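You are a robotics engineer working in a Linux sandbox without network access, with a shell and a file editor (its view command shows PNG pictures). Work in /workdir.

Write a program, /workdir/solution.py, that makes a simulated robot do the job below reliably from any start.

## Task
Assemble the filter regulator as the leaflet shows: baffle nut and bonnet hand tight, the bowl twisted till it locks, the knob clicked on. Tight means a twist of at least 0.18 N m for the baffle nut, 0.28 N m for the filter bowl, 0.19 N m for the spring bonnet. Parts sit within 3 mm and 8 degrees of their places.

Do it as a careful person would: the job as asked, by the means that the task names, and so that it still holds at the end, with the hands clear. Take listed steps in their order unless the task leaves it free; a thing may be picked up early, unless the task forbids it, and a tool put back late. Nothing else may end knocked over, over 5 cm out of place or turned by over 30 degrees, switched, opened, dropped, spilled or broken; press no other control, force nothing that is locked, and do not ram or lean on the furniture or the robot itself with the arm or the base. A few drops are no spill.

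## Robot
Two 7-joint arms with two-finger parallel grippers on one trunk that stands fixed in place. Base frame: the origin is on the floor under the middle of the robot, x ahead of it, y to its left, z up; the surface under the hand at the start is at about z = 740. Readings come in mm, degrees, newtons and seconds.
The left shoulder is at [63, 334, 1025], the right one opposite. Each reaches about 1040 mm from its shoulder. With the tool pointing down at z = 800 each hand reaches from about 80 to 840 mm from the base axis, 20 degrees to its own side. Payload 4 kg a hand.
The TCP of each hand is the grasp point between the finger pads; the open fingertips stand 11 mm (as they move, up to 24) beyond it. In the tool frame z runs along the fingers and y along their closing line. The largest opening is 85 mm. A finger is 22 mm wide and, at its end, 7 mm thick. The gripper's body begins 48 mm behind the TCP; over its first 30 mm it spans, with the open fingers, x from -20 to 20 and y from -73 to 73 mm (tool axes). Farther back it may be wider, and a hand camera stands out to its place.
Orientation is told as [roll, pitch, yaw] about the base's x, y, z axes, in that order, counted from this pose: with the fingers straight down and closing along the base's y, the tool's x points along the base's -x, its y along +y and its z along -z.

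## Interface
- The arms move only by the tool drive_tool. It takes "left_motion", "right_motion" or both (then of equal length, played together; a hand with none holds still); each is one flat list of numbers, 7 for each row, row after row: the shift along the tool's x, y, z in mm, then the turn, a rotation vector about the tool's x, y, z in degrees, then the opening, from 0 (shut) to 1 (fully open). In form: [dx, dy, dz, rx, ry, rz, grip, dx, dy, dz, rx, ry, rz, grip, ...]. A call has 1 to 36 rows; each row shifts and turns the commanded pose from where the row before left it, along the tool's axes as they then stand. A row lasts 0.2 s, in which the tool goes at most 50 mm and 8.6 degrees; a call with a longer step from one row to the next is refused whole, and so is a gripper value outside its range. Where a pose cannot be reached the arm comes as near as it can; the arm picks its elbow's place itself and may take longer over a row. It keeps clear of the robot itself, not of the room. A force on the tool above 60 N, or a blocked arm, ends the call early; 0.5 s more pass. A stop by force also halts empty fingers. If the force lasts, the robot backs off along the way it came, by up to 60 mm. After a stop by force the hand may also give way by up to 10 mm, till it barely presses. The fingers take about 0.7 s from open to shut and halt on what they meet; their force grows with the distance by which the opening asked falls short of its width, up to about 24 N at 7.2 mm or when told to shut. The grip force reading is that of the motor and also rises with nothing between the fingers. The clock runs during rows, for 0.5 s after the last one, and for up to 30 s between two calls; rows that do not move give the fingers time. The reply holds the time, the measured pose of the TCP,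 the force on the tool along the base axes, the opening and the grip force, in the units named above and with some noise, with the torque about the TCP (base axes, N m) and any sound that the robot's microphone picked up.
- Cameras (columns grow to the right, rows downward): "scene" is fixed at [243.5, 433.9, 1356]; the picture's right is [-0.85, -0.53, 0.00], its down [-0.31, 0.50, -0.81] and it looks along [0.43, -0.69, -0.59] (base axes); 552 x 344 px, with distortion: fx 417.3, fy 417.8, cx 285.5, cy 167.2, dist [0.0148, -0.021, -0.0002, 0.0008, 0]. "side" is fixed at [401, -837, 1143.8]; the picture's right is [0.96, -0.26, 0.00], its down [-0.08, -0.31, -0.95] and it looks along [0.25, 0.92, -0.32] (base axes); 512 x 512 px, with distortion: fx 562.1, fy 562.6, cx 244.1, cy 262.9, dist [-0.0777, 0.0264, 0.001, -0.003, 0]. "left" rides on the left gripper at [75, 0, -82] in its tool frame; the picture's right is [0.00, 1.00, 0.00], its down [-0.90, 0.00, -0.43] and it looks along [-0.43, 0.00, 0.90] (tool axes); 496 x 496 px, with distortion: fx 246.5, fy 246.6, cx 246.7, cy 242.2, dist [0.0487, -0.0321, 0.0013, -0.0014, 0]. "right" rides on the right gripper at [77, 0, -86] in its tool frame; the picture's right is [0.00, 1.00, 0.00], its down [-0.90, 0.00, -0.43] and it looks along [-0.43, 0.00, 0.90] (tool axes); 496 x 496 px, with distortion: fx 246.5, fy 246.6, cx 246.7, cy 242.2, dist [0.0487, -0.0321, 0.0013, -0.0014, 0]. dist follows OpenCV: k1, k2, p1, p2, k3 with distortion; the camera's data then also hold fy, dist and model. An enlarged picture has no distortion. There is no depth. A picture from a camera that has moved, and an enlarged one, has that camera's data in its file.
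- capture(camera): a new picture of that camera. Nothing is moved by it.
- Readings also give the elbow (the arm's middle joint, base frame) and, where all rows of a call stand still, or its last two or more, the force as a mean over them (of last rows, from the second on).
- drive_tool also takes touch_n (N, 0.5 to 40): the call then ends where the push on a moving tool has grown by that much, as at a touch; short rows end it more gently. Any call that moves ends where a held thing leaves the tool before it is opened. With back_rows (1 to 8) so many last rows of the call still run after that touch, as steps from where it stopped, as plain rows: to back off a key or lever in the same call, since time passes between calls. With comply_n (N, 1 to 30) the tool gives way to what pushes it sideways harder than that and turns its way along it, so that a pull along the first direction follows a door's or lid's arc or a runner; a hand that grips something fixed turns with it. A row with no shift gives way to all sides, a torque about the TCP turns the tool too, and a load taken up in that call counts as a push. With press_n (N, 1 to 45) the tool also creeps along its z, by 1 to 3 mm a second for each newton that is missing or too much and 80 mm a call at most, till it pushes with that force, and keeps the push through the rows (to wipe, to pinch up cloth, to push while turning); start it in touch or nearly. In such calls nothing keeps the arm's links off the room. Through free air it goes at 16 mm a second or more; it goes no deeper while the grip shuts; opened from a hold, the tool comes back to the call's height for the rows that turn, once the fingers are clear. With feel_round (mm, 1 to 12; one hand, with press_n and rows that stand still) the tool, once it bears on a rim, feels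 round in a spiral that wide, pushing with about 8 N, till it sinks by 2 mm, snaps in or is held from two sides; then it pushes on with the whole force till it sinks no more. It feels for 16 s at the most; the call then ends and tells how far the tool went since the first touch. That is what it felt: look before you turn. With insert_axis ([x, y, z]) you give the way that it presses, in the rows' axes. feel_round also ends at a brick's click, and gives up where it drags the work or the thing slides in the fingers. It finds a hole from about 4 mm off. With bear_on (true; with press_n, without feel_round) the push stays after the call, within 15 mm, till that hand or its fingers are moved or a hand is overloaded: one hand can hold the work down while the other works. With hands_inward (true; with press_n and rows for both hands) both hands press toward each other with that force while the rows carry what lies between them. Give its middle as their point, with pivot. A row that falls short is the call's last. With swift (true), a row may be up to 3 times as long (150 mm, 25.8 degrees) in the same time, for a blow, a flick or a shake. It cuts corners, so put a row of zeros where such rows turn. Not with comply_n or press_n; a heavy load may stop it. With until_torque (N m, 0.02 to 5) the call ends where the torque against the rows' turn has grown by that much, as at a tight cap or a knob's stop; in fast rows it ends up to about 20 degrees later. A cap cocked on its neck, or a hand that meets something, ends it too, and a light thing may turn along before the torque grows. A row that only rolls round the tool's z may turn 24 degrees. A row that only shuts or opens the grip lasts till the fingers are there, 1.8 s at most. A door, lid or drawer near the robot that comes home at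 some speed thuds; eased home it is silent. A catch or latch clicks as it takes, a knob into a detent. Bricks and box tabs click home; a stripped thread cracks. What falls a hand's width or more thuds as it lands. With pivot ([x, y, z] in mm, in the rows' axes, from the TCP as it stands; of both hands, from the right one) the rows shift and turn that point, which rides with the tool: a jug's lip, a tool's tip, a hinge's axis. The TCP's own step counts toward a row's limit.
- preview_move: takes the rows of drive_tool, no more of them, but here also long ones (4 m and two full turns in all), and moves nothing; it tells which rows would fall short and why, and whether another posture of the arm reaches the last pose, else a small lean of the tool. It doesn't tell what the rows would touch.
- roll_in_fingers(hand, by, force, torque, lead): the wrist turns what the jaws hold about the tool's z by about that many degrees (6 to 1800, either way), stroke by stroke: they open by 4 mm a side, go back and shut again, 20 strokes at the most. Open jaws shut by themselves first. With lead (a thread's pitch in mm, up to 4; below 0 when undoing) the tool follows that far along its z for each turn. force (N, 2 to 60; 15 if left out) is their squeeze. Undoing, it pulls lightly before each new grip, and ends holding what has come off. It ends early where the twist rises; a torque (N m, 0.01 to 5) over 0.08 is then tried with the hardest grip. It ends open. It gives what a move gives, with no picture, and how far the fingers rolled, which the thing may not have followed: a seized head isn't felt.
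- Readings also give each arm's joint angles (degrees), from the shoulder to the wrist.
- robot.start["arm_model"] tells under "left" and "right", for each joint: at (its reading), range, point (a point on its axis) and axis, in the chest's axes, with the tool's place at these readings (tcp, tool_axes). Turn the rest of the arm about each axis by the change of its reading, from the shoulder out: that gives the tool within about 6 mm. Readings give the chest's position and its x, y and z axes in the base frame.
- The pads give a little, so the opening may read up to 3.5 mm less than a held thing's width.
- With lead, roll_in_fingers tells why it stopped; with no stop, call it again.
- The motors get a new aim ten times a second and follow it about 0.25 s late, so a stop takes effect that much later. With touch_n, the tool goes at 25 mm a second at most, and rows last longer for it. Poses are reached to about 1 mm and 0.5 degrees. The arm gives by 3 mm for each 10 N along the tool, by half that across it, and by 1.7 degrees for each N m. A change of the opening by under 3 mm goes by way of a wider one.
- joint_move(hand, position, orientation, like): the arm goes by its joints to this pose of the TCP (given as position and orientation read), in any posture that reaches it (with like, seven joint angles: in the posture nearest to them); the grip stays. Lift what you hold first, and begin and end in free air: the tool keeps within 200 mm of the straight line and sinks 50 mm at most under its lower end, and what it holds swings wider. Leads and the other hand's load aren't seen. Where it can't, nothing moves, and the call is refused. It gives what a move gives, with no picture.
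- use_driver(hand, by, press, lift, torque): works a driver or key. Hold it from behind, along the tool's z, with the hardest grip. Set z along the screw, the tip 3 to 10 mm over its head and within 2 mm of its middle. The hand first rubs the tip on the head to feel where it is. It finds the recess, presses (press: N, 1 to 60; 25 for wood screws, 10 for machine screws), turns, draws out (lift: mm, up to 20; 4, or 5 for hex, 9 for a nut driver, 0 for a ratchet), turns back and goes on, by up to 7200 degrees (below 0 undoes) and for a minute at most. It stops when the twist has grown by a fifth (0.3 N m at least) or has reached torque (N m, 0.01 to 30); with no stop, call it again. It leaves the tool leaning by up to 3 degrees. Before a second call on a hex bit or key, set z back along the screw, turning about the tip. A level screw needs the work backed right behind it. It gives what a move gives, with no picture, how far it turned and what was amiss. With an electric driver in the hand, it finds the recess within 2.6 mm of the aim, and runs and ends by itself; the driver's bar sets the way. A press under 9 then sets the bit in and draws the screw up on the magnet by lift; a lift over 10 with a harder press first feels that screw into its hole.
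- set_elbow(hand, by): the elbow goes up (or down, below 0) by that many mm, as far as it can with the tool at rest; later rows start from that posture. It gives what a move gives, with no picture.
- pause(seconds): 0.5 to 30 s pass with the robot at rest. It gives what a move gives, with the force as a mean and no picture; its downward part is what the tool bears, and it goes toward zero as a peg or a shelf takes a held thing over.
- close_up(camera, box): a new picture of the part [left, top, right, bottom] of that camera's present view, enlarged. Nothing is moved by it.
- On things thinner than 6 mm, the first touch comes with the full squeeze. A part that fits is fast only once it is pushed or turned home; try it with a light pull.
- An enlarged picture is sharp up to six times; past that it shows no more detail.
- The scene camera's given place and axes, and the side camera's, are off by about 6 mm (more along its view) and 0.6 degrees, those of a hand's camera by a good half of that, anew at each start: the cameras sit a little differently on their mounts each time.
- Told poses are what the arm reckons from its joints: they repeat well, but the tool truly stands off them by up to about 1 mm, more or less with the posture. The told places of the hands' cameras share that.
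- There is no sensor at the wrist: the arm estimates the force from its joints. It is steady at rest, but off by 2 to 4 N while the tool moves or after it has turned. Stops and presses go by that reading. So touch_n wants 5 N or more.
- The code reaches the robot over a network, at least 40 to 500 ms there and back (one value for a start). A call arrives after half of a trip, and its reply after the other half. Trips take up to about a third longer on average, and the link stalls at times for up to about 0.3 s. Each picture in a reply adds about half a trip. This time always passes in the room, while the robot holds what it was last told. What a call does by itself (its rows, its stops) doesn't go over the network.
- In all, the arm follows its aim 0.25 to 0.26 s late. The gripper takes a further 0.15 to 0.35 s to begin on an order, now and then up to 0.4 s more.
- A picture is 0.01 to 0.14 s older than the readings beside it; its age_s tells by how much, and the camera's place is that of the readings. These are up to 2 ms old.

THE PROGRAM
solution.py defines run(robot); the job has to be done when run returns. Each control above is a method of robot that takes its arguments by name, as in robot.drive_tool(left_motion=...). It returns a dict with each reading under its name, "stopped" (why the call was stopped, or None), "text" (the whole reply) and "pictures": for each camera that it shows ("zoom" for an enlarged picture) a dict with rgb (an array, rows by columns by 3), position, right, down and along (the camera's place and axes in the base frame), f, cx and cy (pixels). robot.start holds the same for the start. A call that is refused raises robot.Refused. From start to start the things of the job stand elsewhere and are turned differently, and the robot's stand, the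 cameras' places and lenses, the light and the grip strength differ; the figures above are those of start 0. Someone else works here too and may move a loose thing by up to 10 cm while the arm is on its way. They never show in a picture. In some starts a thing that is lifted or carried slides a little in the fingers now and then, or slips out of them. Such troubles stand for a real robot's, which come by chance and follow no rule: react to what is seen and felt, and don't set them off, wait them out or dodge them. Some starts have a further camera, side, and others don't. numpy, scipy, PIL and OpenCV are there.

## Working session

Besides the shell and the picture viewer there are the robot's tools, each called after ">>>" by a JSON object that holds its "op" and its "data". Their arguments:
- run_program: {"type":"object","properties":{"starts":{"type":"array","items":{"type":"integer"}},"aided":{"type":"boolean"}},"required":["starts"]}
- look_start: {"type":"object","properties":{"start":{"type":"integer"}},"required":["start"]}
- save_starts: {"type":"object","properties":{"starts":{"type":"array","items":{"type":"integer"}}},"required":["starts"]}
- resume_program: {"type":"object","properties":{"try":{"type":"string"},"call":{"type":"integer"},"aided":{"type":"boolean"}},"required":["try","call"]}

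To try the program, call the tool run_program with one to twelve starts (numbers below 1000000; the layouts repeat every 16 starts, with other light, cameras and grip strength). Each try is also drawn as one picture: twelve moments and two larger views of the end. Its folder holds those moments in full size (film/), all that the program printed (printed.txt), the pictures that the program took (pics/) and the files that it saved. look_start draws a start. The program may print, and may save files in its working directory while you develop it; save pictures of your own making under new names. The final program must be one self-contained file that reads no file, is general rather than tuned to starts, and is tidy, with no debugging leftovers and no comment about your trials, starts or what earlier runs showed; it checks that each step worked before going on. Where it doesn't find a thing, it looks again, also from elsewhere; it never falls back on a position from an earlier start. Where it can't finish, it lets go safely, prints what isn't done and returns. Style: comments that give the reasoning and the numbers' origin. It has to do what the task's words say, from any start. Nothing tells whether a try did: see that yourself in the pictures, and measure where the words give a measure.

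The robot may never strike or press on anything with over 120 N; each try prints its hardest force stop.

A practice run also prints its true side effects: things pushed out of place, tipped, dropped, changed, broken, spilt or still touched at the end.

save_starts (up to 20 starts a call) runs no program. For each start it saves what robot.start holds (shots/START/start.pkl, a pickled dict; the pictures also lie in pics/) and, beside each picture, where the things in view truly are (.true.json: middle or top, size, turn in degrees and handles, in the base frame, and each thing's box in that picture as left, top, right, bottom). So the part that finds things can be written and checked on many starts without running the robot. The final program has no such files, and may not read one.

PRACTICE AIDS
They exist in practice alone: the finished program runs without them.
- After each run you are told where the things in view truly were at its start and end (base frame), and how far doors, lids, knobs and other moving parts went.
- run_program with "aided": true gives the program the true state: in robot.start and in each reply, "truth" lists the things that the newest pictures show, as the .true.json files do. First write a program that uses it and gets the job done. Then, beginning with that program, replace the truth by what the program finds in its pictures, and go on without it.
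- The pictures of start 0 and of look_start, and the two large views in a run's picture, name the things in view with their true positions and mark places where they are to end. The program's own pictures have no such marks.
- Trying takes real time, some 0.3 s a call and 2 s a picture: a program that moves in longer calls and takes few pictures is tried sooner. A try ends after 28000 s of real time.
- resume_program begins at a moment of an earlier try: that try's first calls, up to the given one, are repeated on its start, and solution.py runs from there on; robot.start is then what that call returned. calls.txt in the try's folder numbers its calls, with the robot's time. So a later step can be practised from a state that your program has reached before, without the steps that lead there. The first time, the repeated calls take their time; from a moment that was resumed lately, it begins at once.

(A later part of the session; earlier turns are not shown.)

View /tmp/m.png

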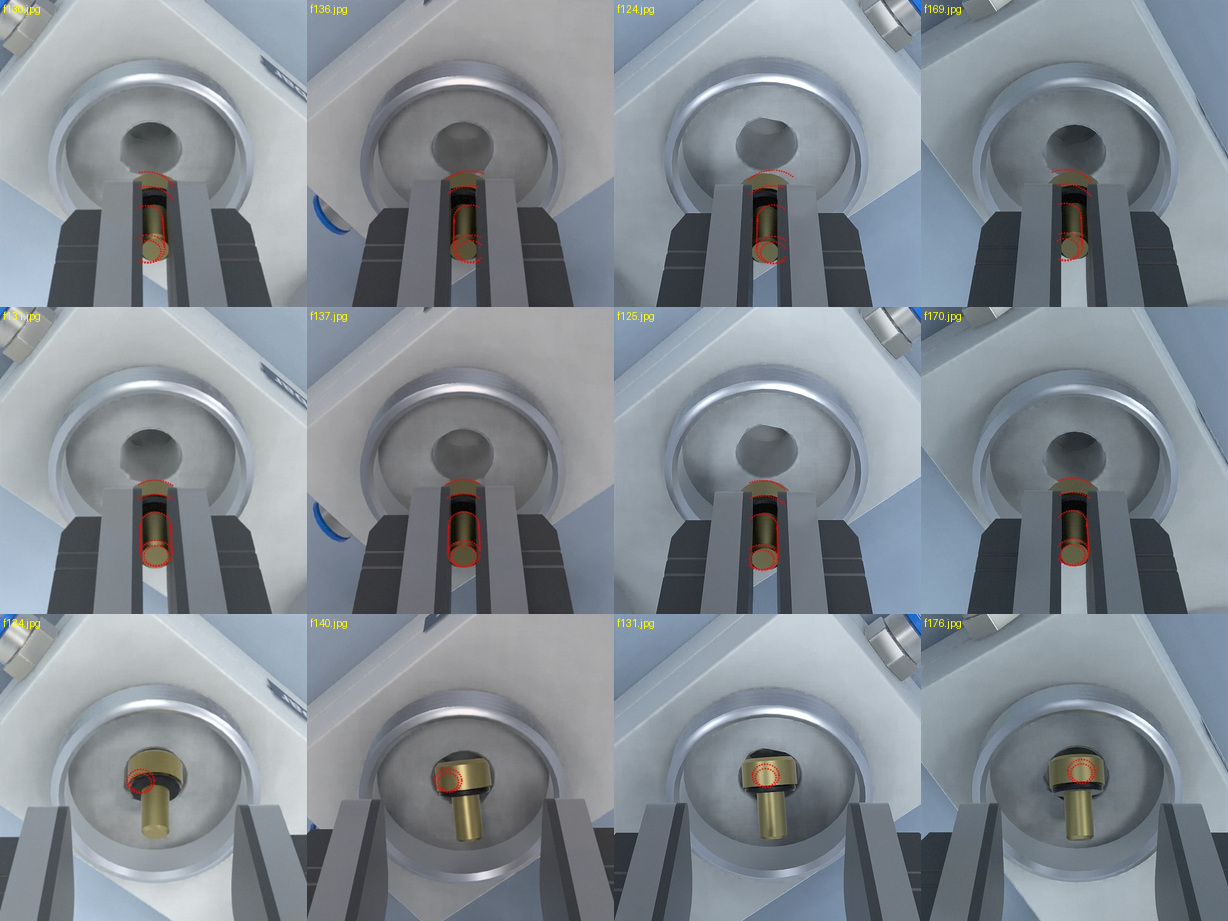

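```bash
cd /workdir; cat dev/lib.py | head -40; nproc; for d in runs/020_* runs/031_* runs/034_*; do python3 dev/sm.py $d | grep SLID | sed -E "s/ I\[[^]]*\]//g; s/ gap//; s/ R[0-9].*//; s|^|${d:5} |"; done
```

```text
import glob,pickle,sys,time
exec(''.join(open(f).read() for f in sorted(glob.glob('/workdir/src/*.py'))+['/workdir/dev/devtools.py']))
DEV.on=False
np.set_printoptions(precision=2,suppress=True,linewidth=170)
from PIL import Image
def loadd(f):
    p=pickle.load(open(f,'rb')); tool=Pose(*p['tool']); v=View(p,tool,tool.inverse()*Pose(*p['eye'])); v.extra=p; return v
def overlay(view,shape,pose,others=(),k=1.):
    im=cv2.resize((255*(view.rgb/255.)**.7).astype('u1'),None,fx=k,fy=k,interpolation=cv2.INTER_CUBIC)
    for q in seen_edges(view,view.eye,shape,pose,others)[1]: cv2.circle(im,tuple(np.round(((q+.5)*k-.5)*8).astype(int)),6,(255,0,0),-1,cv2.LINE_AA,3)
    return im
def save(ims,cols,f='/workdir/pics/m1.png'):
    H=max(i.shape[0] for i in ims);W=max(i.shape[1] for i in ims);rows=(len(ims)+cols-1)//cols
    M=np.zeros((rows*H,cols*W,3),'u1')
    for k,i in enumerate(ims):M[k//cols*H:k//cols*H+i.shape[0],k%cols*W:k%cols*W+i.shape[1]]=i if i.ndim==3 else i[...,None]
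    Image.fromarray(M).save(f)
NAMES={p.name:p for p in [*PARTS,*FALLEN]}; NAMES['regulator head']=HEAD; NAMES['head']=HEAD
def true_pose(t): return Pose([*t['centre'][:2],740],turn([0,0,t['yaw']]) if 'head' in t['name'] else None)
def bench_of(v):
    P=grid(10,130,200,0)+[650,0,BENCH]; return np.median(sample(v.tint,v.project(P)),0)
2
020_start11 136 set on baffle nut left HSLID(0.43)[0.5,0.0,1.6].57 FOOT 82.4
020_start11 548 set on setting knob right HSLID(0.43)[-0.2,-0.1,0.4].73 FOOT 76.88 snap
020_start12 134 set on baffle nut left HSLID(0.45)[0.4,0.0,1.9].61 FOOT 82.72
020_start12 515 set on setting knob left HSLID(0.51)[-0.2,-0.0,2.7].69 FOOT 76.84 snap
020_start13 276 set on filter bowl left HSLID(0.13)[0.3,0.0,-0.9].56 H[-0.1,0.1,-0.0].52 FOOT 38.52 .63 .61 .67
020_start15 79 set on filter element left HSLID(0.37)[0.3,-0.1,-0.3].61 H[0.0,0.0,0.0].67 FOOT 44.11
020_start15 350 set on diaphragm right H[0.2,-1.0,0.0].49 FOOT 43.6 HSLID(0.31)[-0.3,1.5,4.4].44 FOOT 44.01 H[-0.0,0.3,0.0].33 FOOT 41.31
020_start15 518 set on spring bonnet right HSLID(0.19)[-0.4,0.7,-6.3].54 H[0.1,0.0,0.0].48 FOOT 41.35
020_start16 141 set on baffle nut left HSLID(0.42)[0.3,0.0,1.6].55 FOOT 82.42
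020_start4 102 set on filter element left H[0.1,-0.1,-0.0].58 HSLID(0.35)[0.2,-0.0,5.0].72 FOOT 44.62
020_start6 368 set on range spring right HSLID(0.32)[1.7,0.5,-2.1].42 FOOT 39.81
020_start6 395 set on spring bonnet right HSLID(0.22)[-0.1,-0.0,6.7].48 H[0.0,-0.0,0.0].47 FOOT 41.02
020_start9 476 set on setting knob right HSLID(0.53)[-0.6,0.1,2.8].7 FOOT 76.61 snap
031_start101 77 set on filter element left HSLID(0.43)[-0.4,-0.1,-0.7].63 H[0.0,0.0,-0.0].67 FOOT 45.27
031_start102 116 set on baffle nut left HSLID(0.41)[0.9,0.1,1.3].62 FOOT 82.19
031_start104 318 set on valve poppet left HSLID(0.36)[1.8,1.0,-0.6].47 H[0.7,-0.2,-0.0].42 FOOT 29.6
031_start104 376 set on range spring left 6.75 HSLID(0.33)[0.4,-0.1,-0.1].43 FOOT 37.92
031_start106 401 set on spring bonnet right HSLID(0.19)[1.2,0.3,-5.6].57 H[0.1,0.1,0.0].56 FOOT 41.3
031_start7 141 set on baffle nut left HSLID(0.38)[1.1,-0.0,0.0].53 FOOT 80.81
031_start7 343 set on valve poppet left HSLID(0.3)[1.8,1.2,-1.0].4 H[-0.1,-0.0,0.0].42 FOOT 32.7 FOOT 29.0
034_start113 76 set on filter element left HSLID(0.45)[0.0,0.0,0.7].63 H[-0.3,0.0,-0.0].62 FOOT 45.11
034_start114 310 set on valve poppet left HSLID(0.17)[3.2,3.2,-5.5].42 FOOT 29.26
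034_start115 323 set on valve poppet right HSLID(0.18)[2.8,-2.3,-3.8].35 FOOT 30.62
034_start117 116 set on baffle nut left HSLID(0.46)[0.7,-0.1,1.7].62 FOOT 82.46
034_start118 453 set on spring bonnet right HSLID(0.26)[0.0,-0.2,6.3].54 H[0.0,-0.0,-0.0].5 FOOT 41.67
034_start121 142 set on baffle nut right HSLID(0.39)[0.0,0.1,1.5].56 FOOT 82.17
034_start121 339 set on valve poppet left HSLID(0.35)[2.0,-0.3,1.2].53 H[-0.1,0.0,-0.0].45 FOOT 34.62 FOOT 28.72
034_start123 426 set on range spring left HSLID(0.33)[-0.2,-0.1,3.5].43 FOOT 41.69
034_start124 299 set on valve poppet left HSLID(0.17)[3.6,-1.4,-3.7].39 H[0.1,0.6,-0.0].32 FOOT 30.14
034_start125 353 set on valve poppet left HSLID(0.18)[2.3,1.3,-3.3].4 H[0.0,0.0,0.0].46 FOOT 30.9
```

```bash
cd /workdir; awk '/MISHAP/{n++} n<1' runs/034_start112/calls.log | grep -v "# fit" | tail -12 | cut -c1-150; echo; awk '/MISHAP/{n++} n<1' runs/034_start113/calls.log | grep -v "# fit" | tail -9 | cut -c1-150;  awk '/MISHAP/{n++} n==1' runs/034_start113/calls.log | grep -v "# fit" | head -9 | cut -c1-150; echo; grep -n -E "shift|MISHAP|joint_move" runs/034_start127/calls.log | tail -8
```

```text
30 29.9  left: 3 [726.2 14.8 790.2] yaw -20.0 j 163 F [-1.5 -0.7 -3.1] T -0.12 w 26.0 g 38 
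31 34.1  left: 18 [566.0 -115.0 790.3] yaw -0.1 j 119 F [-0.1 -0.3 -1.6] T -0.02 w 26.0 g 38 
32 36.4  left: 9 touch_n: 6 [566.2 -114.9 778.2] yaw -0.1 j 119 F [0.1 1.2 2.8] T 0.09 w 26.0 g 38 
33 37.8  left: 2 [566.1 -114.8 776.9] yaw -0.1 j 119 F [0.1 -0.2 -0.1] T 0.0 w 38.4 
34 39.0  left: 3 [566.4 -115.0 806.6] yaw -0.1 j 120 F [-0.3 0.2 -1.1] T -0.14 w 38.4 
   # STATE 34
35 42.1  left: 13 [629.8 170.7 1030.1] yaw 0.1 j 152 F [-0.6 1.1 -0.8] T 0.04 w 85.3 
36 44.9  right: 11 [630.0 -169.6 1029.8] yaw 0.1 j -174 F [-0.9 -0.5 -0.4] T -0.17 w 85.3 
   # site [660.0, 30.0, 740.0] -100.0 []
   # shift head right lean 0 gap 8.0
49 50.9  left: 11 [440.3 419.7 1020.5] yaw 0.1 j 175 F [-0.1 0.7 -0.2] T -0.09 w 85.3 
50 53.1  right: 17 [638.6 -173.1 1013.3] yaw -12.8 j -175 F [-1.3 0.7 -1.0] T 0.1 w 68.0 right hand out of reach: row 4 (row 4: joint 6 7 at its end (

164 294.0  left: 2 [625.0 108.9 844.1] yaw -160.1 j -41 F [-2.0 3.2 6.5] T 0.23 w 33.7 g 33 
165 299.6  left: 24 [624.9 108.2 844.9] yaw 20.3 j 116 F [-3.9 3.1 5.9] T 0.45 w 33.2 g 34 
166 302.1  left: 2 [624.9 108.2 844.8] yaw 20.3 j 116 F [-0.1 1.3 2.1] T 0.35 w 41.1 
167 303.3  left: 2 [624.8 108.4 843.8] yaw 20.3 j 116 F [0.2 2.3 2.4] T 0.19 w 41.1 
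168 306.9  left: 14 [624.7 107.9 843.9] yaw 110.2 j 37 F [0.3 -0.2 -0.6] T 0.0 w 41.1 
169 371.9 roll_in_fingers hand: left by: 1080 force: 20 lead: 1.0 torque: 0.25 [625.2 109.1 846.5] yaw -29.8 j 166 F [-2.4 1.6 3.8] T 0.3 w 51.7 finge
170 434.0 roll_in_fingers hand: left by: 1080 force: 20 lead: 1.0 torque: 0.25 [626.1 112.3 852.2] yaw 160.0 j -1 F [0.5 0.8 -0.5] T 0.07 w 0.0 g 26 s
171 435.5  left: 3 [625.8 111.8 852.9] yaw 122.0 j 22 F [1.3 1.2 3.0] T -0.16 w 0.0 g 24 
172 436.8  left: 2 [625.6 111.7 852.8] yaw 122.1 j 22 F [-5.2 3.3 21.0] T 0.02 w 0.0 g 24 
   # MISHAP the left hand fell short of its aim
173 438.6  left: 5 [624.9 112.6 887.3] yaw 122.1 j 23 F [-0.4 0.0 -1.7] T -0.07 w 0.0 g 26 
174 439.9  left: 2 [626.0 112.4 900.8] yaw 122.1 j 23 F [0.6 -1.0 0.2] T 0.14 w 0.0 g 26 
175 441.9  right: 2 [588.2 12.2 766.3] yaw -110.4 j 61 F [0.2 -0.5 -1.8] T -0.25 w 76.8 
176 444.0  right: 6 [572.3 -31.2 811.8] yaw -110.4 j 61 F [1.1 1.2 -0.3] T -0.15 w 76.8 
177 446.3  right: 7 [572.2 -31.0 899.3] yaw -110.5 j 57 F [-0.6 1.4 -0.4] T -0.35 w 76.8 
   # STATE 177
178 451.3  right: 19 [629.8 -169.7 1029.3] yaw 0.0 j 144 F [-1.0 0.1 -0.5] T -0.1 w 85.1 
179 457.2  left: 20 [630.3 170.4 1030.4] yaw 0.1 j 145 F [-1.0 1.2 1.5] T 0.22 w 85.1 

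543:   # shift fallen range spring right lean 0 gap 8.0
563:   # shift fallen range spring right lean 0 gap 8.0
583:   # shift steep fallen range spring right gap 4.51
598:488 1073.3 joint_move hand: right position: [440.1 -420.0 1021.1] orientation: [0 0 0] like: [-44.1 31.0 -81.6 84.3 30.7 90.5 144.2] [440.0 -420.3 1021.2] yaw 0.2 j 141 F [1.3 -2.3 0.7] T -0.04 w 31.6 
608:   # shift steep fallen range spring right gap 8.0
661:   # MISHAP joint_move was refused: it found no way there; nothing moved
664:540 1190.3 joint_move hand: right position: [440.0 -420.2 1020.4] orientation: [0 0 0] like: [-44.1 31.0 -81.6 84.3 30.7 90.5 144.2] [439.7 -420.2 1020.5] yaw -0.2 j 141 F [-0.9 0.6 -2.3] T -0.36 w 40.5 
801:   # shift setting knob right lean 15 gap 8.0
```

```bash
cd /workdir; grep -v "# fit" runs/034_start112/calls.log | head -16 | cut -c1-140; grep -m1 "out of reach" runs/034_start112/calls.log | cut -c130-420; head -12 runs/034_start112/calls.txt | cut -c1-200; echo; awk '/^15[6-9] /{p=1} /^171 /{p=0} p' runs/034_start113/calls.log | cut -c1-330 | grep -v "# fit.*head"; python3 dev/sm.py runs/034_start113 | grep -A2 "set on baffle"
```

```text
   # STATE 0
1 1.8  left: 6 [630.0 169.5 1029.9] yaw 0.0 j 151 F [0.6 1.3 0.0] T 0.04 w 85.3 
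2 4.3  right: 10 [629.8 -170.1 1029.4] yaw 0.1 j -174 F [-1.6 -1.4 -0.9] T -0.09 w 85.3 
   # fingers left [-3.51, 2.35, 2.11] [0.01, -0.0, 0.01] 0.94
   # fingers right [5.54, 1.02, -4.72] [0.0, 0.0, -0.31] 0.98
   # site [660.0, 30.0, 740.0] -100.0 ['filter element']
   # shift filter element left lean 8 gap 8.0
23 16.6  right: 11 [439.2 -419.7 1020.3] yaw 0.1 j -140 F [-0.2 0.6 -2.6] T -0.09 w 85.3 
24 19.5  left: 8 [727.1 17.4 900.0] yaw -20.0 j 167 F [-0.2 0.4 -1.0] T 0.12 w 37.7 
25 23.9  left: 19 touch_n: 14 [726.5 17.0 812.7] yaw -19.9 j 163 F [0.9 -0.6 1.1] T 0.04 w 37.7 
27 25.0  left: 2 [726.5 14.7 813.1] yaw -20.0 j 163 F [1.2 1.1 1.8] T 0.03 w 37.7 
28 27.4  left: 9 touch_n: 8 [725.9 14.8 777.9] yaw -20.0 j 162 F [-0.5 -0.5 0.2] T 0.05 w 37.7 
29 28.8  left: 2 [725.9 14.9 778.0] yaw -20.0 j 162 F [-0.6 -0.3 -0.1] T 0.02 w 26.0 g 37 
30 29.9  left: 3 [726.2 14.8 790.2] yaw -20.0 j 163 F [-1.5 -0.7 -3.1] T -0.12 w 26.0 g 38 
31 34.1  left: 18 [566.0 -115.0 790.3] yaw -0.1 j 119 F [-0.1 -0.3 -1.6] T -0.02 w 26.0 g 38 
32 36.4  left: 9 touch_n: 6 [566.2 -114.9 778.2] yaw -0.1 j 119 F [0.1 1.2 2.8] T 0.09 w 26.0 g 38 
oint 6 7 at its end (1 is at the shoulder); short by 10.0 mm and 7.0 degrees)
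1 1.8 s drive_tool
2 4.3 s drive_tool
3 4.4 s capture
4 4.6 s close_up
5 4.7 s close_up
6 5.0 s capture
7 5.2 s close_up
8 5.3 s close_up
9 5.7 s capture
10 5.8 s capture
11 7.4 s close_up
12 10.2 s close_up

156 273.6  right: 2 [588.3 12.4 766.1] yaw -110.5 j 62 F [0.8 2.3 -0.4] T -0.33 w 56.1 g 34 
157 277.3  left: 12 [624.5 108.1 900.9] yaw 0.2 j 137 F [0.6 -0.3 -1.8] T -0.2 w 55.2 
158 279.9  left: 9 touch_n: 14 [624.5 108.2 863.2] yaw 0.2 j 136 F [0.3 1.9 2.3] T 0.2 w 55.2 
   # fit 81 baffle nut [625.2, 108.8, 82.8] d [0.4, 0.2, 0.0] q 0.66
   # fit 82 baffle nut [628.2, 109.1, 77.0] d [3.3, 0.4, 0.0] q 0.32
   # inspect [0.01, 0.26, 83.03]
160 287.6  left: 28 [624.5 108.5 863.2] yaw -160.0 j -42 F [1.6 -0.4 -2.0] T -0.16 w 55.2 
161 289.2  left: 2 [624.6 108.5 863.2] yaw -160.1 j -41 F [2.2 -0.8 -1.5] T -0.26 w 45.1 
162 291.1  left: 5 touch_n: 8 [624.6 108.5 843.7] yaw -160.1 j -41 F [1.0 0.1 0.9] T -0.06 w 45.1 
163 292.7  left: 2 [624.9 108.9 844.1] yaw -160.1 j -41 F [0.8 1.4 1.2] T 0.11 w 33.7 g 34 
164 294.0  left: 2 [625.0 108.9 844.1] yaw -160.1 j -41 F [-2.0 3.2 6.5] T 0.23 w 33.7 g 33 
165 299.6  left: 24 [624.9 108.2 844.9] yaw 20.3 j 116 F [-3.9 3.1 5.9] T 0.45 w 33.2 g 34 
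166 302.1  left: 2 [624.9 108.2 844.8] yaw 20.3 j 116 F [-0.1 1.3 2.1] T 0.35 w 41.1 
167 303.3  left: 2 [624.8 108.4 843.8] yaw 20.3 j 116 F [0.2 2.3 2.4] T 0.19 w 41.1 
168 306.9  left: 14 [624.7 107.9 843.9] yaw 110.2 j 37 F [0.3 -0.2 -0.6] T 0.0 w 41.1 
169 371.9 roll_in_fingers hand: left by: 1080 force: 20 lead: 1.0 torque: 0.25 [625.2 109.1 846.5] yaw -29.8 j 166 F [-2.4 1.6 3.8] T 0.3 w 51.7 fingers rolled: 860.0 strokes: 6
170 434.0 roll_in_fingers hand: left by: 1080 force: 20 lead: 1.0 torque: 0.25 [626.1 112.3 852.2] yaw 160.0 j -1 F [0.5 0.8 -0.5] T 0.07 w 0.0 g 26 stopped: the grip shut on nothing fingers rolled: 530.0 strokes: 4
110 set on baffle nut left gap H[0.3,0.0,-0.0].46 FOOT 83.08 I[0.01,0.23,82.91] I[0.01,0.26,83.03] R860 R530s
172 !!  the left hand fell short of its aim I[0.01,0.5,78.73] R410s .25 .46 .39 .42 .32 .27 .27 .17 .08 .06 .1 .2 .67 .4 .6 I[0.01,0.25,76.8]
250 set on filter bowl left gap
```

```bash
cd /workdir; awk '/# set on range spring/{p=1} p{print; n++} n>32{exit}' runs/034_start127/calls.log | cut -c1-130 | grep -E "^[0-9]|spring|MISHAP"; sed -n 543,668p runs/034_start127/calls.log | grep -E "^[0-9]|spring|MISHAP" | grep -v "q 0.[01]" | sed -E 's/ F \[[^]]*\] T -?[0-9.]+//' | cut -c1-120
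```

```text
   # set on range spring right gap 8.0
361 794.4  left: 11 [439.9 419.7 1020.7] yaw 0.0 j 164 F [0.5 -0.4 -1.5] T 0.24 w 85.3 
362 797.7  right: 8 [652.5 -7.5 900.9] yaw -10.1 j 125 F [-1.3 -0.5 -2.3] T -0.12 w 30.5 
363 802.3  right: 19 touch_n: 14 [652.5 -7.1 812.5] yaw -10.1 j 121 F [-0.5 1.8 0.4] T 0.08 w 30.5 
   # fit 151 range spring [648.2, -10.5, 0.0] d [-3.4, -3.3, -0.0] q 0.0
   # MISHAP the range spring is not where it was
365 805.2  right: 7 [652.3 -7.0 901.1] yaw -10.0 j 125 F [1.2 -0.8 -0.3] T -0.13 w 30.5 
366 808.6  right: 9 [629.6 -170.1 1031.7] yaw 0.1 j 142 F [-2.4 0.9 -0.2] T -0.09 w 85.3 
367 811.6  left: 11 [630.6 170.4 1030.2] yaw 0.0 j 145 F [-1.3 0.1 -1.9] T 0.16 w 85.3 
   # fit 152 spring bonnet [719.4, -304.6, -0.0] d [0.0, -0.1, -0.0] q 0.54
   # fit 155 range spring [647.9, -85.9, 0.0] d [0.9, 1.1, 0.0] q 0.54
   # fit 156 fallen range spring [650.0, -92.4, -0.0] d [1.5, -2.4, -0.0] q 0.66
   # fit 157 fallen range spring [648.8, -88.8, -0.0] d [0.3, 1.2, -0.0] q 0.57
   # shift fallen range spring right lean 0 gap 8.0
375 824.6  left: 11 [439.8 419.4 1020.6] yaw 0.0 j 165 F [-1.1 -0.6 -1.8] T 0.01 w 85.3 
376 828.9  right: 12 [652.9 -100.8 900.6] yaw -71.7 j 67 F [0.1 -1.5 -1.0] T 0.23 w 31.3 
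377 834.1  right: 22 touch_n: 14 [653.0 -101.4 799.9] yaw -71.6 j 64 F [0.3 1.7 2.5] T 0.04 w 31.3 
   # fit 158 fallen range spring [650.8, -86.7, -0.0] d [0.8, 5.7, -0.0] q 0.42
379 836.5  right: 2 [655.1 -94.6 800.2] yaw -71.6 j 64 F [0.2 0.7 1.7] T 0.02 w 31.3 
380 838.9  right: 8 touch_n: 8 [655.2 -94.7 767.8] yaw -71.6 j 63 F [0.3 1.4 0.2] T 0.07 w 31.3 
381 840.5  right: 2 [655.3 -94.7 768.1] yaw -71.6 j 63 F [0.2 2.3 0.8] T 0.06 w 18.9 g 32 
382 841.9  right: 3 [654.7 -94.2 779.9] yaw -71.6 j 63 F [-0.5 0.5 1.2] T -0.1 w 18.9 g 33 
383 846.7  right: 19 [643.3 -194.6 780.4] yaw 170.8 j -38 F [0.2 -1.3 2.1] T 0.21 w 18.9 g 32 
384 849.3  right: 9 touch_n: 6 [644.1 -194.5 768.3] yaw 170.4 j -39 F [0.4 1.9 1.3] T 0.01 w 18.9 g 33 
385 850.9  right: 2 [643.6 -194.3 766.2] yaw 170.4 j -39 F [0.2 0.3 -0.3] T -0.04 w 30.5 
386 852.4  right: 3 [643.6 -194.7 793.6] yaw 170.3 j -38 F [-0.7 0.6 -0.2] T -0.26 w 30.5 
387 859.4  right: 31 [630.5 -169.7 1030.8] yaw 0.0 j 141 F [-1.1 0.7 -1.4] T -0.39 w 85.3 
388 862.4  left: 11 [629.8 170.0 1031.0] yaw 0.0 j 146 F [-0.6 -0.4 -2.1] T 0.16 w 85.3 
   # fit 159 spring bonnet [719.3, -304.7, -0.0] d [-0.1, -0.1, -0.0] q 0.54
   # shift fallen range spring right lean 0 gap 8.0
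435 946.1  left: 11 [440.1 420.0 1021.8] yaw 0.0 j 165 w 85.3 
436 949.1  right: 6 [648.3 -197.6 900.4] yaw -8.9 j 131 w 30.5 
437 954.4  right: 22 touch_n: 14 [649.1 -198.0 799.7] yaw -8.9 j 126 w 30.5 
   # fit 173 fallen range spring [655.5, -198.0, 0.0] d [-2.0, 0.9, 0.0] q 0.48
439 956.7  right: 2 [647.0 -195.6 799.8] yaw -8.9 j 126 w 30.5 
440 959.2  right: 8 touch_n: 8 [646.7 -195.9 767.8] yaw -8.9 j 125 w 30.5 
441 961.0  right: 2 [646.7 -196.0 767.8] yaw -8.9 j 125 w 18.9 g 33 
442 962.5  right: 3 [646.7 -196.4 779.8] yaw -8.9 j 126 w 18.9 g 33 
443 964.3  right: 5 [646.5 -198.6 780.2] yaw 4.6 j 139 w 18.9 g 33 
444 966.7  right: 8 touch_n: 6 [646.6 -198.2 767.8] yaw 4.8 j 138 w 18.9 g 33 
445 968.3  right: 2 [646.5 -198.2 765.7] yaw 4.8 j 138 w 30.8 
446 969.8  right: 3 [646.8 -197.7 793.3] yaw 4.8 j 139 w 30.8 
447 972.4  right: 9 [629.0 -169.7 1031.0] yaw 0.0 j 141 w 85.3 
448 975.4  left: 11 [629.6 170.1 1030.8] yaw 0.0 j 145 w 85.3 
   # fit 174 spring bonnet [719.5, -304.7, -0.0] d [0.4, -0.1, -0.0] q 0.55
   # fit 177 fallen range spring [656.4, -199.1, -0.0] d [0.8, -1.7, -0.0] q 0.33
   # shift fallen range spring right lean 0 gap 8.0
455 983.8  left: 11 [439.8 420.4 1021.8] yaw 0.0 j 164 w 85.3 
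456 986.9  right: 6 [646.9 -196.3 900.8] yaw -18.1 j 121 w 31.3 
457 992.1  right: 22 touch_n: 14 [647.9 -196.6 799.4] yaw -18.0 j 118 w 31.3 
   # fit 178 fallen range spring [656.3, -198.1, -0.0] d [-0.1, 0.9, -0.0] q 0.66
459 994.5  right: 2 [647.4 -195.2 799.7] yaw -18.0 j 117 w 31.3 
460 996.9  right: 8 touch_n: 8 [647.8 -195.2 767.5] yaw -18.0 j 117 w 31.3 
461 998.7  right: 2 [647.9 -195.2 767.8] yaw -18.0 j 117 w 18.9 g 33 
462 1000.2  right: 3 [647.9 -195.3 780.1] yaw -18.0 j 117 w 18.9 g 33 
463 1002.2  right: 6 [646.8 -198.1 780.5] yaw -0.7 j 134 w 18.9 g 32 
464 1004.6  right: 8 touch_n: 6 [647.1 -198.3 767.7] yaw -0.7 j 133 w 18.9 g 33 
465 1006.2  right: 2 [647.2 -198.5 766.8] yaw -0.7 j 133 w 30.5 
466 1007.6  right: 3 [647.0 -198.0 793.8] yaw -0.7 j 134 w 30.5 
467 1010.2  right: 9 [630.0 -170.2 1031.3] yaw -0.2 j 142 w 85.3 
468 1013.3  left: 11 [630.1 169.6 1030.8] yaw 0.0 j 145 w 85.3 
   # fit 179 spring bonnet [719.2, -304.7, -0.0] d [-0.3, 0.0, -0.0] q 0.56
   # fit 182 fallen range spring [656.6, -199.5, 0.0] d [0.6, -1.0, 0.0] q 0.4
   # shift steep fallen range spring right gap 4.51
475 1021.8  left: 11 [440.1 420.1 1021.5] yaw 0.0 j 164 w 85.3 
476 1029.7  right: 28 [640.7 -197.1 900.8] yaw 172.0 j -94 w 30.5 
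477 1034.9  right: 22 touch_n: 14 [641.0 -196.9 799.6] yaw 172.1 j -94 w 30.5 
   # fit 183 fallen range spring [659.4, -200.4, -0.0] d [2.8, -0.9, -0.0] q 0.45
479 1037.1  right: 2 [643.6 -198.3 799.5] yaw 172.1 j -93 w 30.5 
480 1039.6  right: 8 touch_n: 8 [643.7 -198.2 766.9] yaw 172.1 j -93 w 30.5 
481 1041.4  right: 2 [643.5 -198.1 767.0] yaw 172.2 j -93 w 18.9 g 33 
482 1042.8  right: 3 [643.5 -198.2 779.2] yaw 172.2 j -92 w 18.9 g 33 
483 1049.5  right: 29 [660.6 -203.7 787.4] yaw -0.1 j 47 w 18.9 g 33 
484 1052.2  right: 9 touch_n: 6 [661.1 -202.7 772.9] yaw -0.2 j 46 w 18.9 g 33 
485 1053.8  right: 2 [661.1 -202.7 772.9] yaw 0.0 j 46 w 31.6 
486 1055.2  right: 3 [660.8 -203.3 800.8] yaw 0.0 j 47 w 31.6 
487 1058.8  right: 14 [440.1 -420.0 1021.1] yaw 0.0 j 69 w 31.6 
488 1073.3 joint_move hand: right position: [440.1 -420.0 1021.1] orientation: [0 0 0] like: [-44.1 31.0 -81.6 84.3 30.7
489 1076.3  left: 11 [629.3 169.5 1031.3] yaw 0.0 j 145 w 85.3 
490 1079.9  right: 11 [630.4 -170.3 1030.2] yaw -0.3 j 138 w 85.3 
   # fit 184 spring bonnet [719.3, -304.8, -0.0] d [0.1, -0.1, -0.0] q 0.56
   # fit 187 range spring [677.8, -202.6, 0.0] d [-0.1, 0.0, 0.0] q 0.22
   # fit 188 range spring [677.7, -202.6, 0.0] d [0.7, 1.4, 0.0] q 0.23
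   # fit 189 fallen range spring [682.2, -202.6, -0.0] d [2.2, -0.1, -0.0] q 0.53
   # fit 190 fallen range spring [678.2, -202.4, -0.0] d [-1.8, 0.1, -0.0] q 0.57
   # shift steep fallen range spring right gap 8.0
499 1092.7  left: 11 [440.2 420.1 1020.2] yaw 0.0 j 164 w 85.3 
500 1100.3  right: 28 [663.1 -201.1 900.5] yaw 176.8 j -120 w 30.8 
501 1105.5  right: 22 touch_n: 14 [662.9 -201.8 799.2] yaw 176.9 j -130 w 30.8 
   # fit 191 fallen range spring [677.4, -202.4, -0.0] d [-0.8, 0.0, -0.0] q 0.56
503 1107.7  right: 2 [661.9 -201.2 798.0] yaw 176.9 j -130 w 30.8 
504 1110.1  right: 8 touch_n: 8 [662.3 -201.1 766.7] yaw 176.9 j -133 w 30.8 
505 1111.7  right: 2 [662.3 -201.2 766.8] yaw 176.9 j -133 w 18.9 g 33 
506 1113.1  right: 3 [661.7 -201.8 778.7] yaw 176.9 j -132 w 18.9 g 33 
507 1119.7  right: 29 [678.3 -203.2 785.4] yaw -0.8 j 10 w 18.9 g 33 
508 1122.2  right: 8 touch_n: 6 [678.8 -203.2 774.2] yaw -0.8 j 9 w 18.9 g 33 
509 1123.8  right: 2 [678.7 -203.3 771.6] yaw -0.5 j 10 w 31.6 
510 1125.2  right: 3 [678.5 -202.6 799.7] yaw -0.5 j 11 w 31.6 
511 1128.7  right: 11 [629.6 -169.6 1031.0] yaw 0.0 j -4 w 85.3 
512 1131.7  left: 11 [629.3 169.2 1030.9] yaw -0.1 j 145 w 85.3 
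   # fit 192 spring bonnet [719.2, -304.7, -0.0] d [-0.2, 0.1, -0.0] q 0.52
   # fit 195 range spring [694.6, -202.9, 0.0] d [-1.1, -0.0, 0.0] q 0.52
   # set on range spring right gap 8.0
519 1139.8  left: 11 [440.0 420.3 1021.3] yaw 0.0 j 164 w 85.3 
520 1143.3  right: 9 [694.9 -203.1 899.4] yaw -50.1 j -46 w 30.5 
521 1147.9  right: 19 touch_n: 14 [695.0 -202.9 811.5] yaw -50.0 j -43 w 30.5 
   # fit 196 range spring [696.3, -202.0, 0.0] d [1.7, 0.9, 0.0] q 0.6
523 1149.7  right: 2 [696.5 -202.2 812.0] yaw -50.0 j -44 w 30.5 
524 1152.1  right: 8 touch_n: 8 [696.6 -202.0 778.3] yaw -50.0 j -43 w 30.5 
525 1153.7  right: 2 [696.6 -202.0 778.4] yaw -50.0 j -43 w 18.9 g 33 
526 1155.1  right: 3 [696.1 -202.2 791.4] yaw -50.0 j -43 w 18.9 g 33 
527 1159.1  right: 16 [552.3 -119.6 841.3] yaw -50.0 j -47 w 18.9 g 33 
   # fit 197 range spring [552.3, -119.5, 63.4] d [-0.3, 0.1, 0.0] tilt [0.6, -0.3] q 0.31
   # fit 198 range spring [553.3, -120.4, 60.7] d [0.7, -0.8, -0.6] q 0.38
529 1161.6  right: 2 [552.7 -119.5 836.7] yaw -50.0 j -47 w 18.9 g 33 
530 1162.8  right: 2 [552.9 -119.6 835.4] yaw -50.0 j -47 w 18.9 g 33 
531 1164.0  right: 2 [552.7 -119.5 833.0] yaw -50.0 j -47 w 18.9 g 33 
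532 1167.5  right: 13 touch_n: 6 [553.1 -119.1 819.1] yaw -50.0 j -46 w 18.9 g 33 stopped: TOUCH row 13
533 1168.7  right: 2 touch_n: 6 [553.3 -119.0 819.1] yaw -50.0 j -46 w 18.9 g 33 
534 1170.3  right: 2 [553.3 -119.0 817.8] yaw -50.0 j -46 w 26.5 
535 1172.1  right: 5 [553.6 -119.4 851.0] yaw -50.0 j -48 w 26.5 
536 1173.9  right: 2 [553.6 -119.4 850.9] yaw -50.0 j -48 w 40.5 
   # fit 201 range spring [553.5, -119.1, 39.9] d [0.9, 0.2, -0.0] q 0.51
538 1178.4  right: 13 [440.0 -420.4 1020.6] yaw 0.0 j 25 w 40.5 
   # MISHAP joint_move was refused: it found no way there; nothing moved
539 1180.3  right: 4 [440.0 -420.2 1020.4] yaw 0.0 j 25 w 40.5 
540 1190.3 joint_move hand: right position: [440.0 -420.2 1020.4] orientation: [0 0 0] like: [-44.1 31.0 -81.6 84.3 30.7
541 1193.3  left: 11 [630.6 169.6 1030.5] yaw 0.0 j 145 w 85.3 
542 1197.0  right: 11 [628.9 -169.0 1031.2] yaw 0.2 j 138 w 85.3 
   # fit 202 spring bonnet [719.3, -304.7, -0.0] d [0.1, 0.0, -0.0] q 0.53
```

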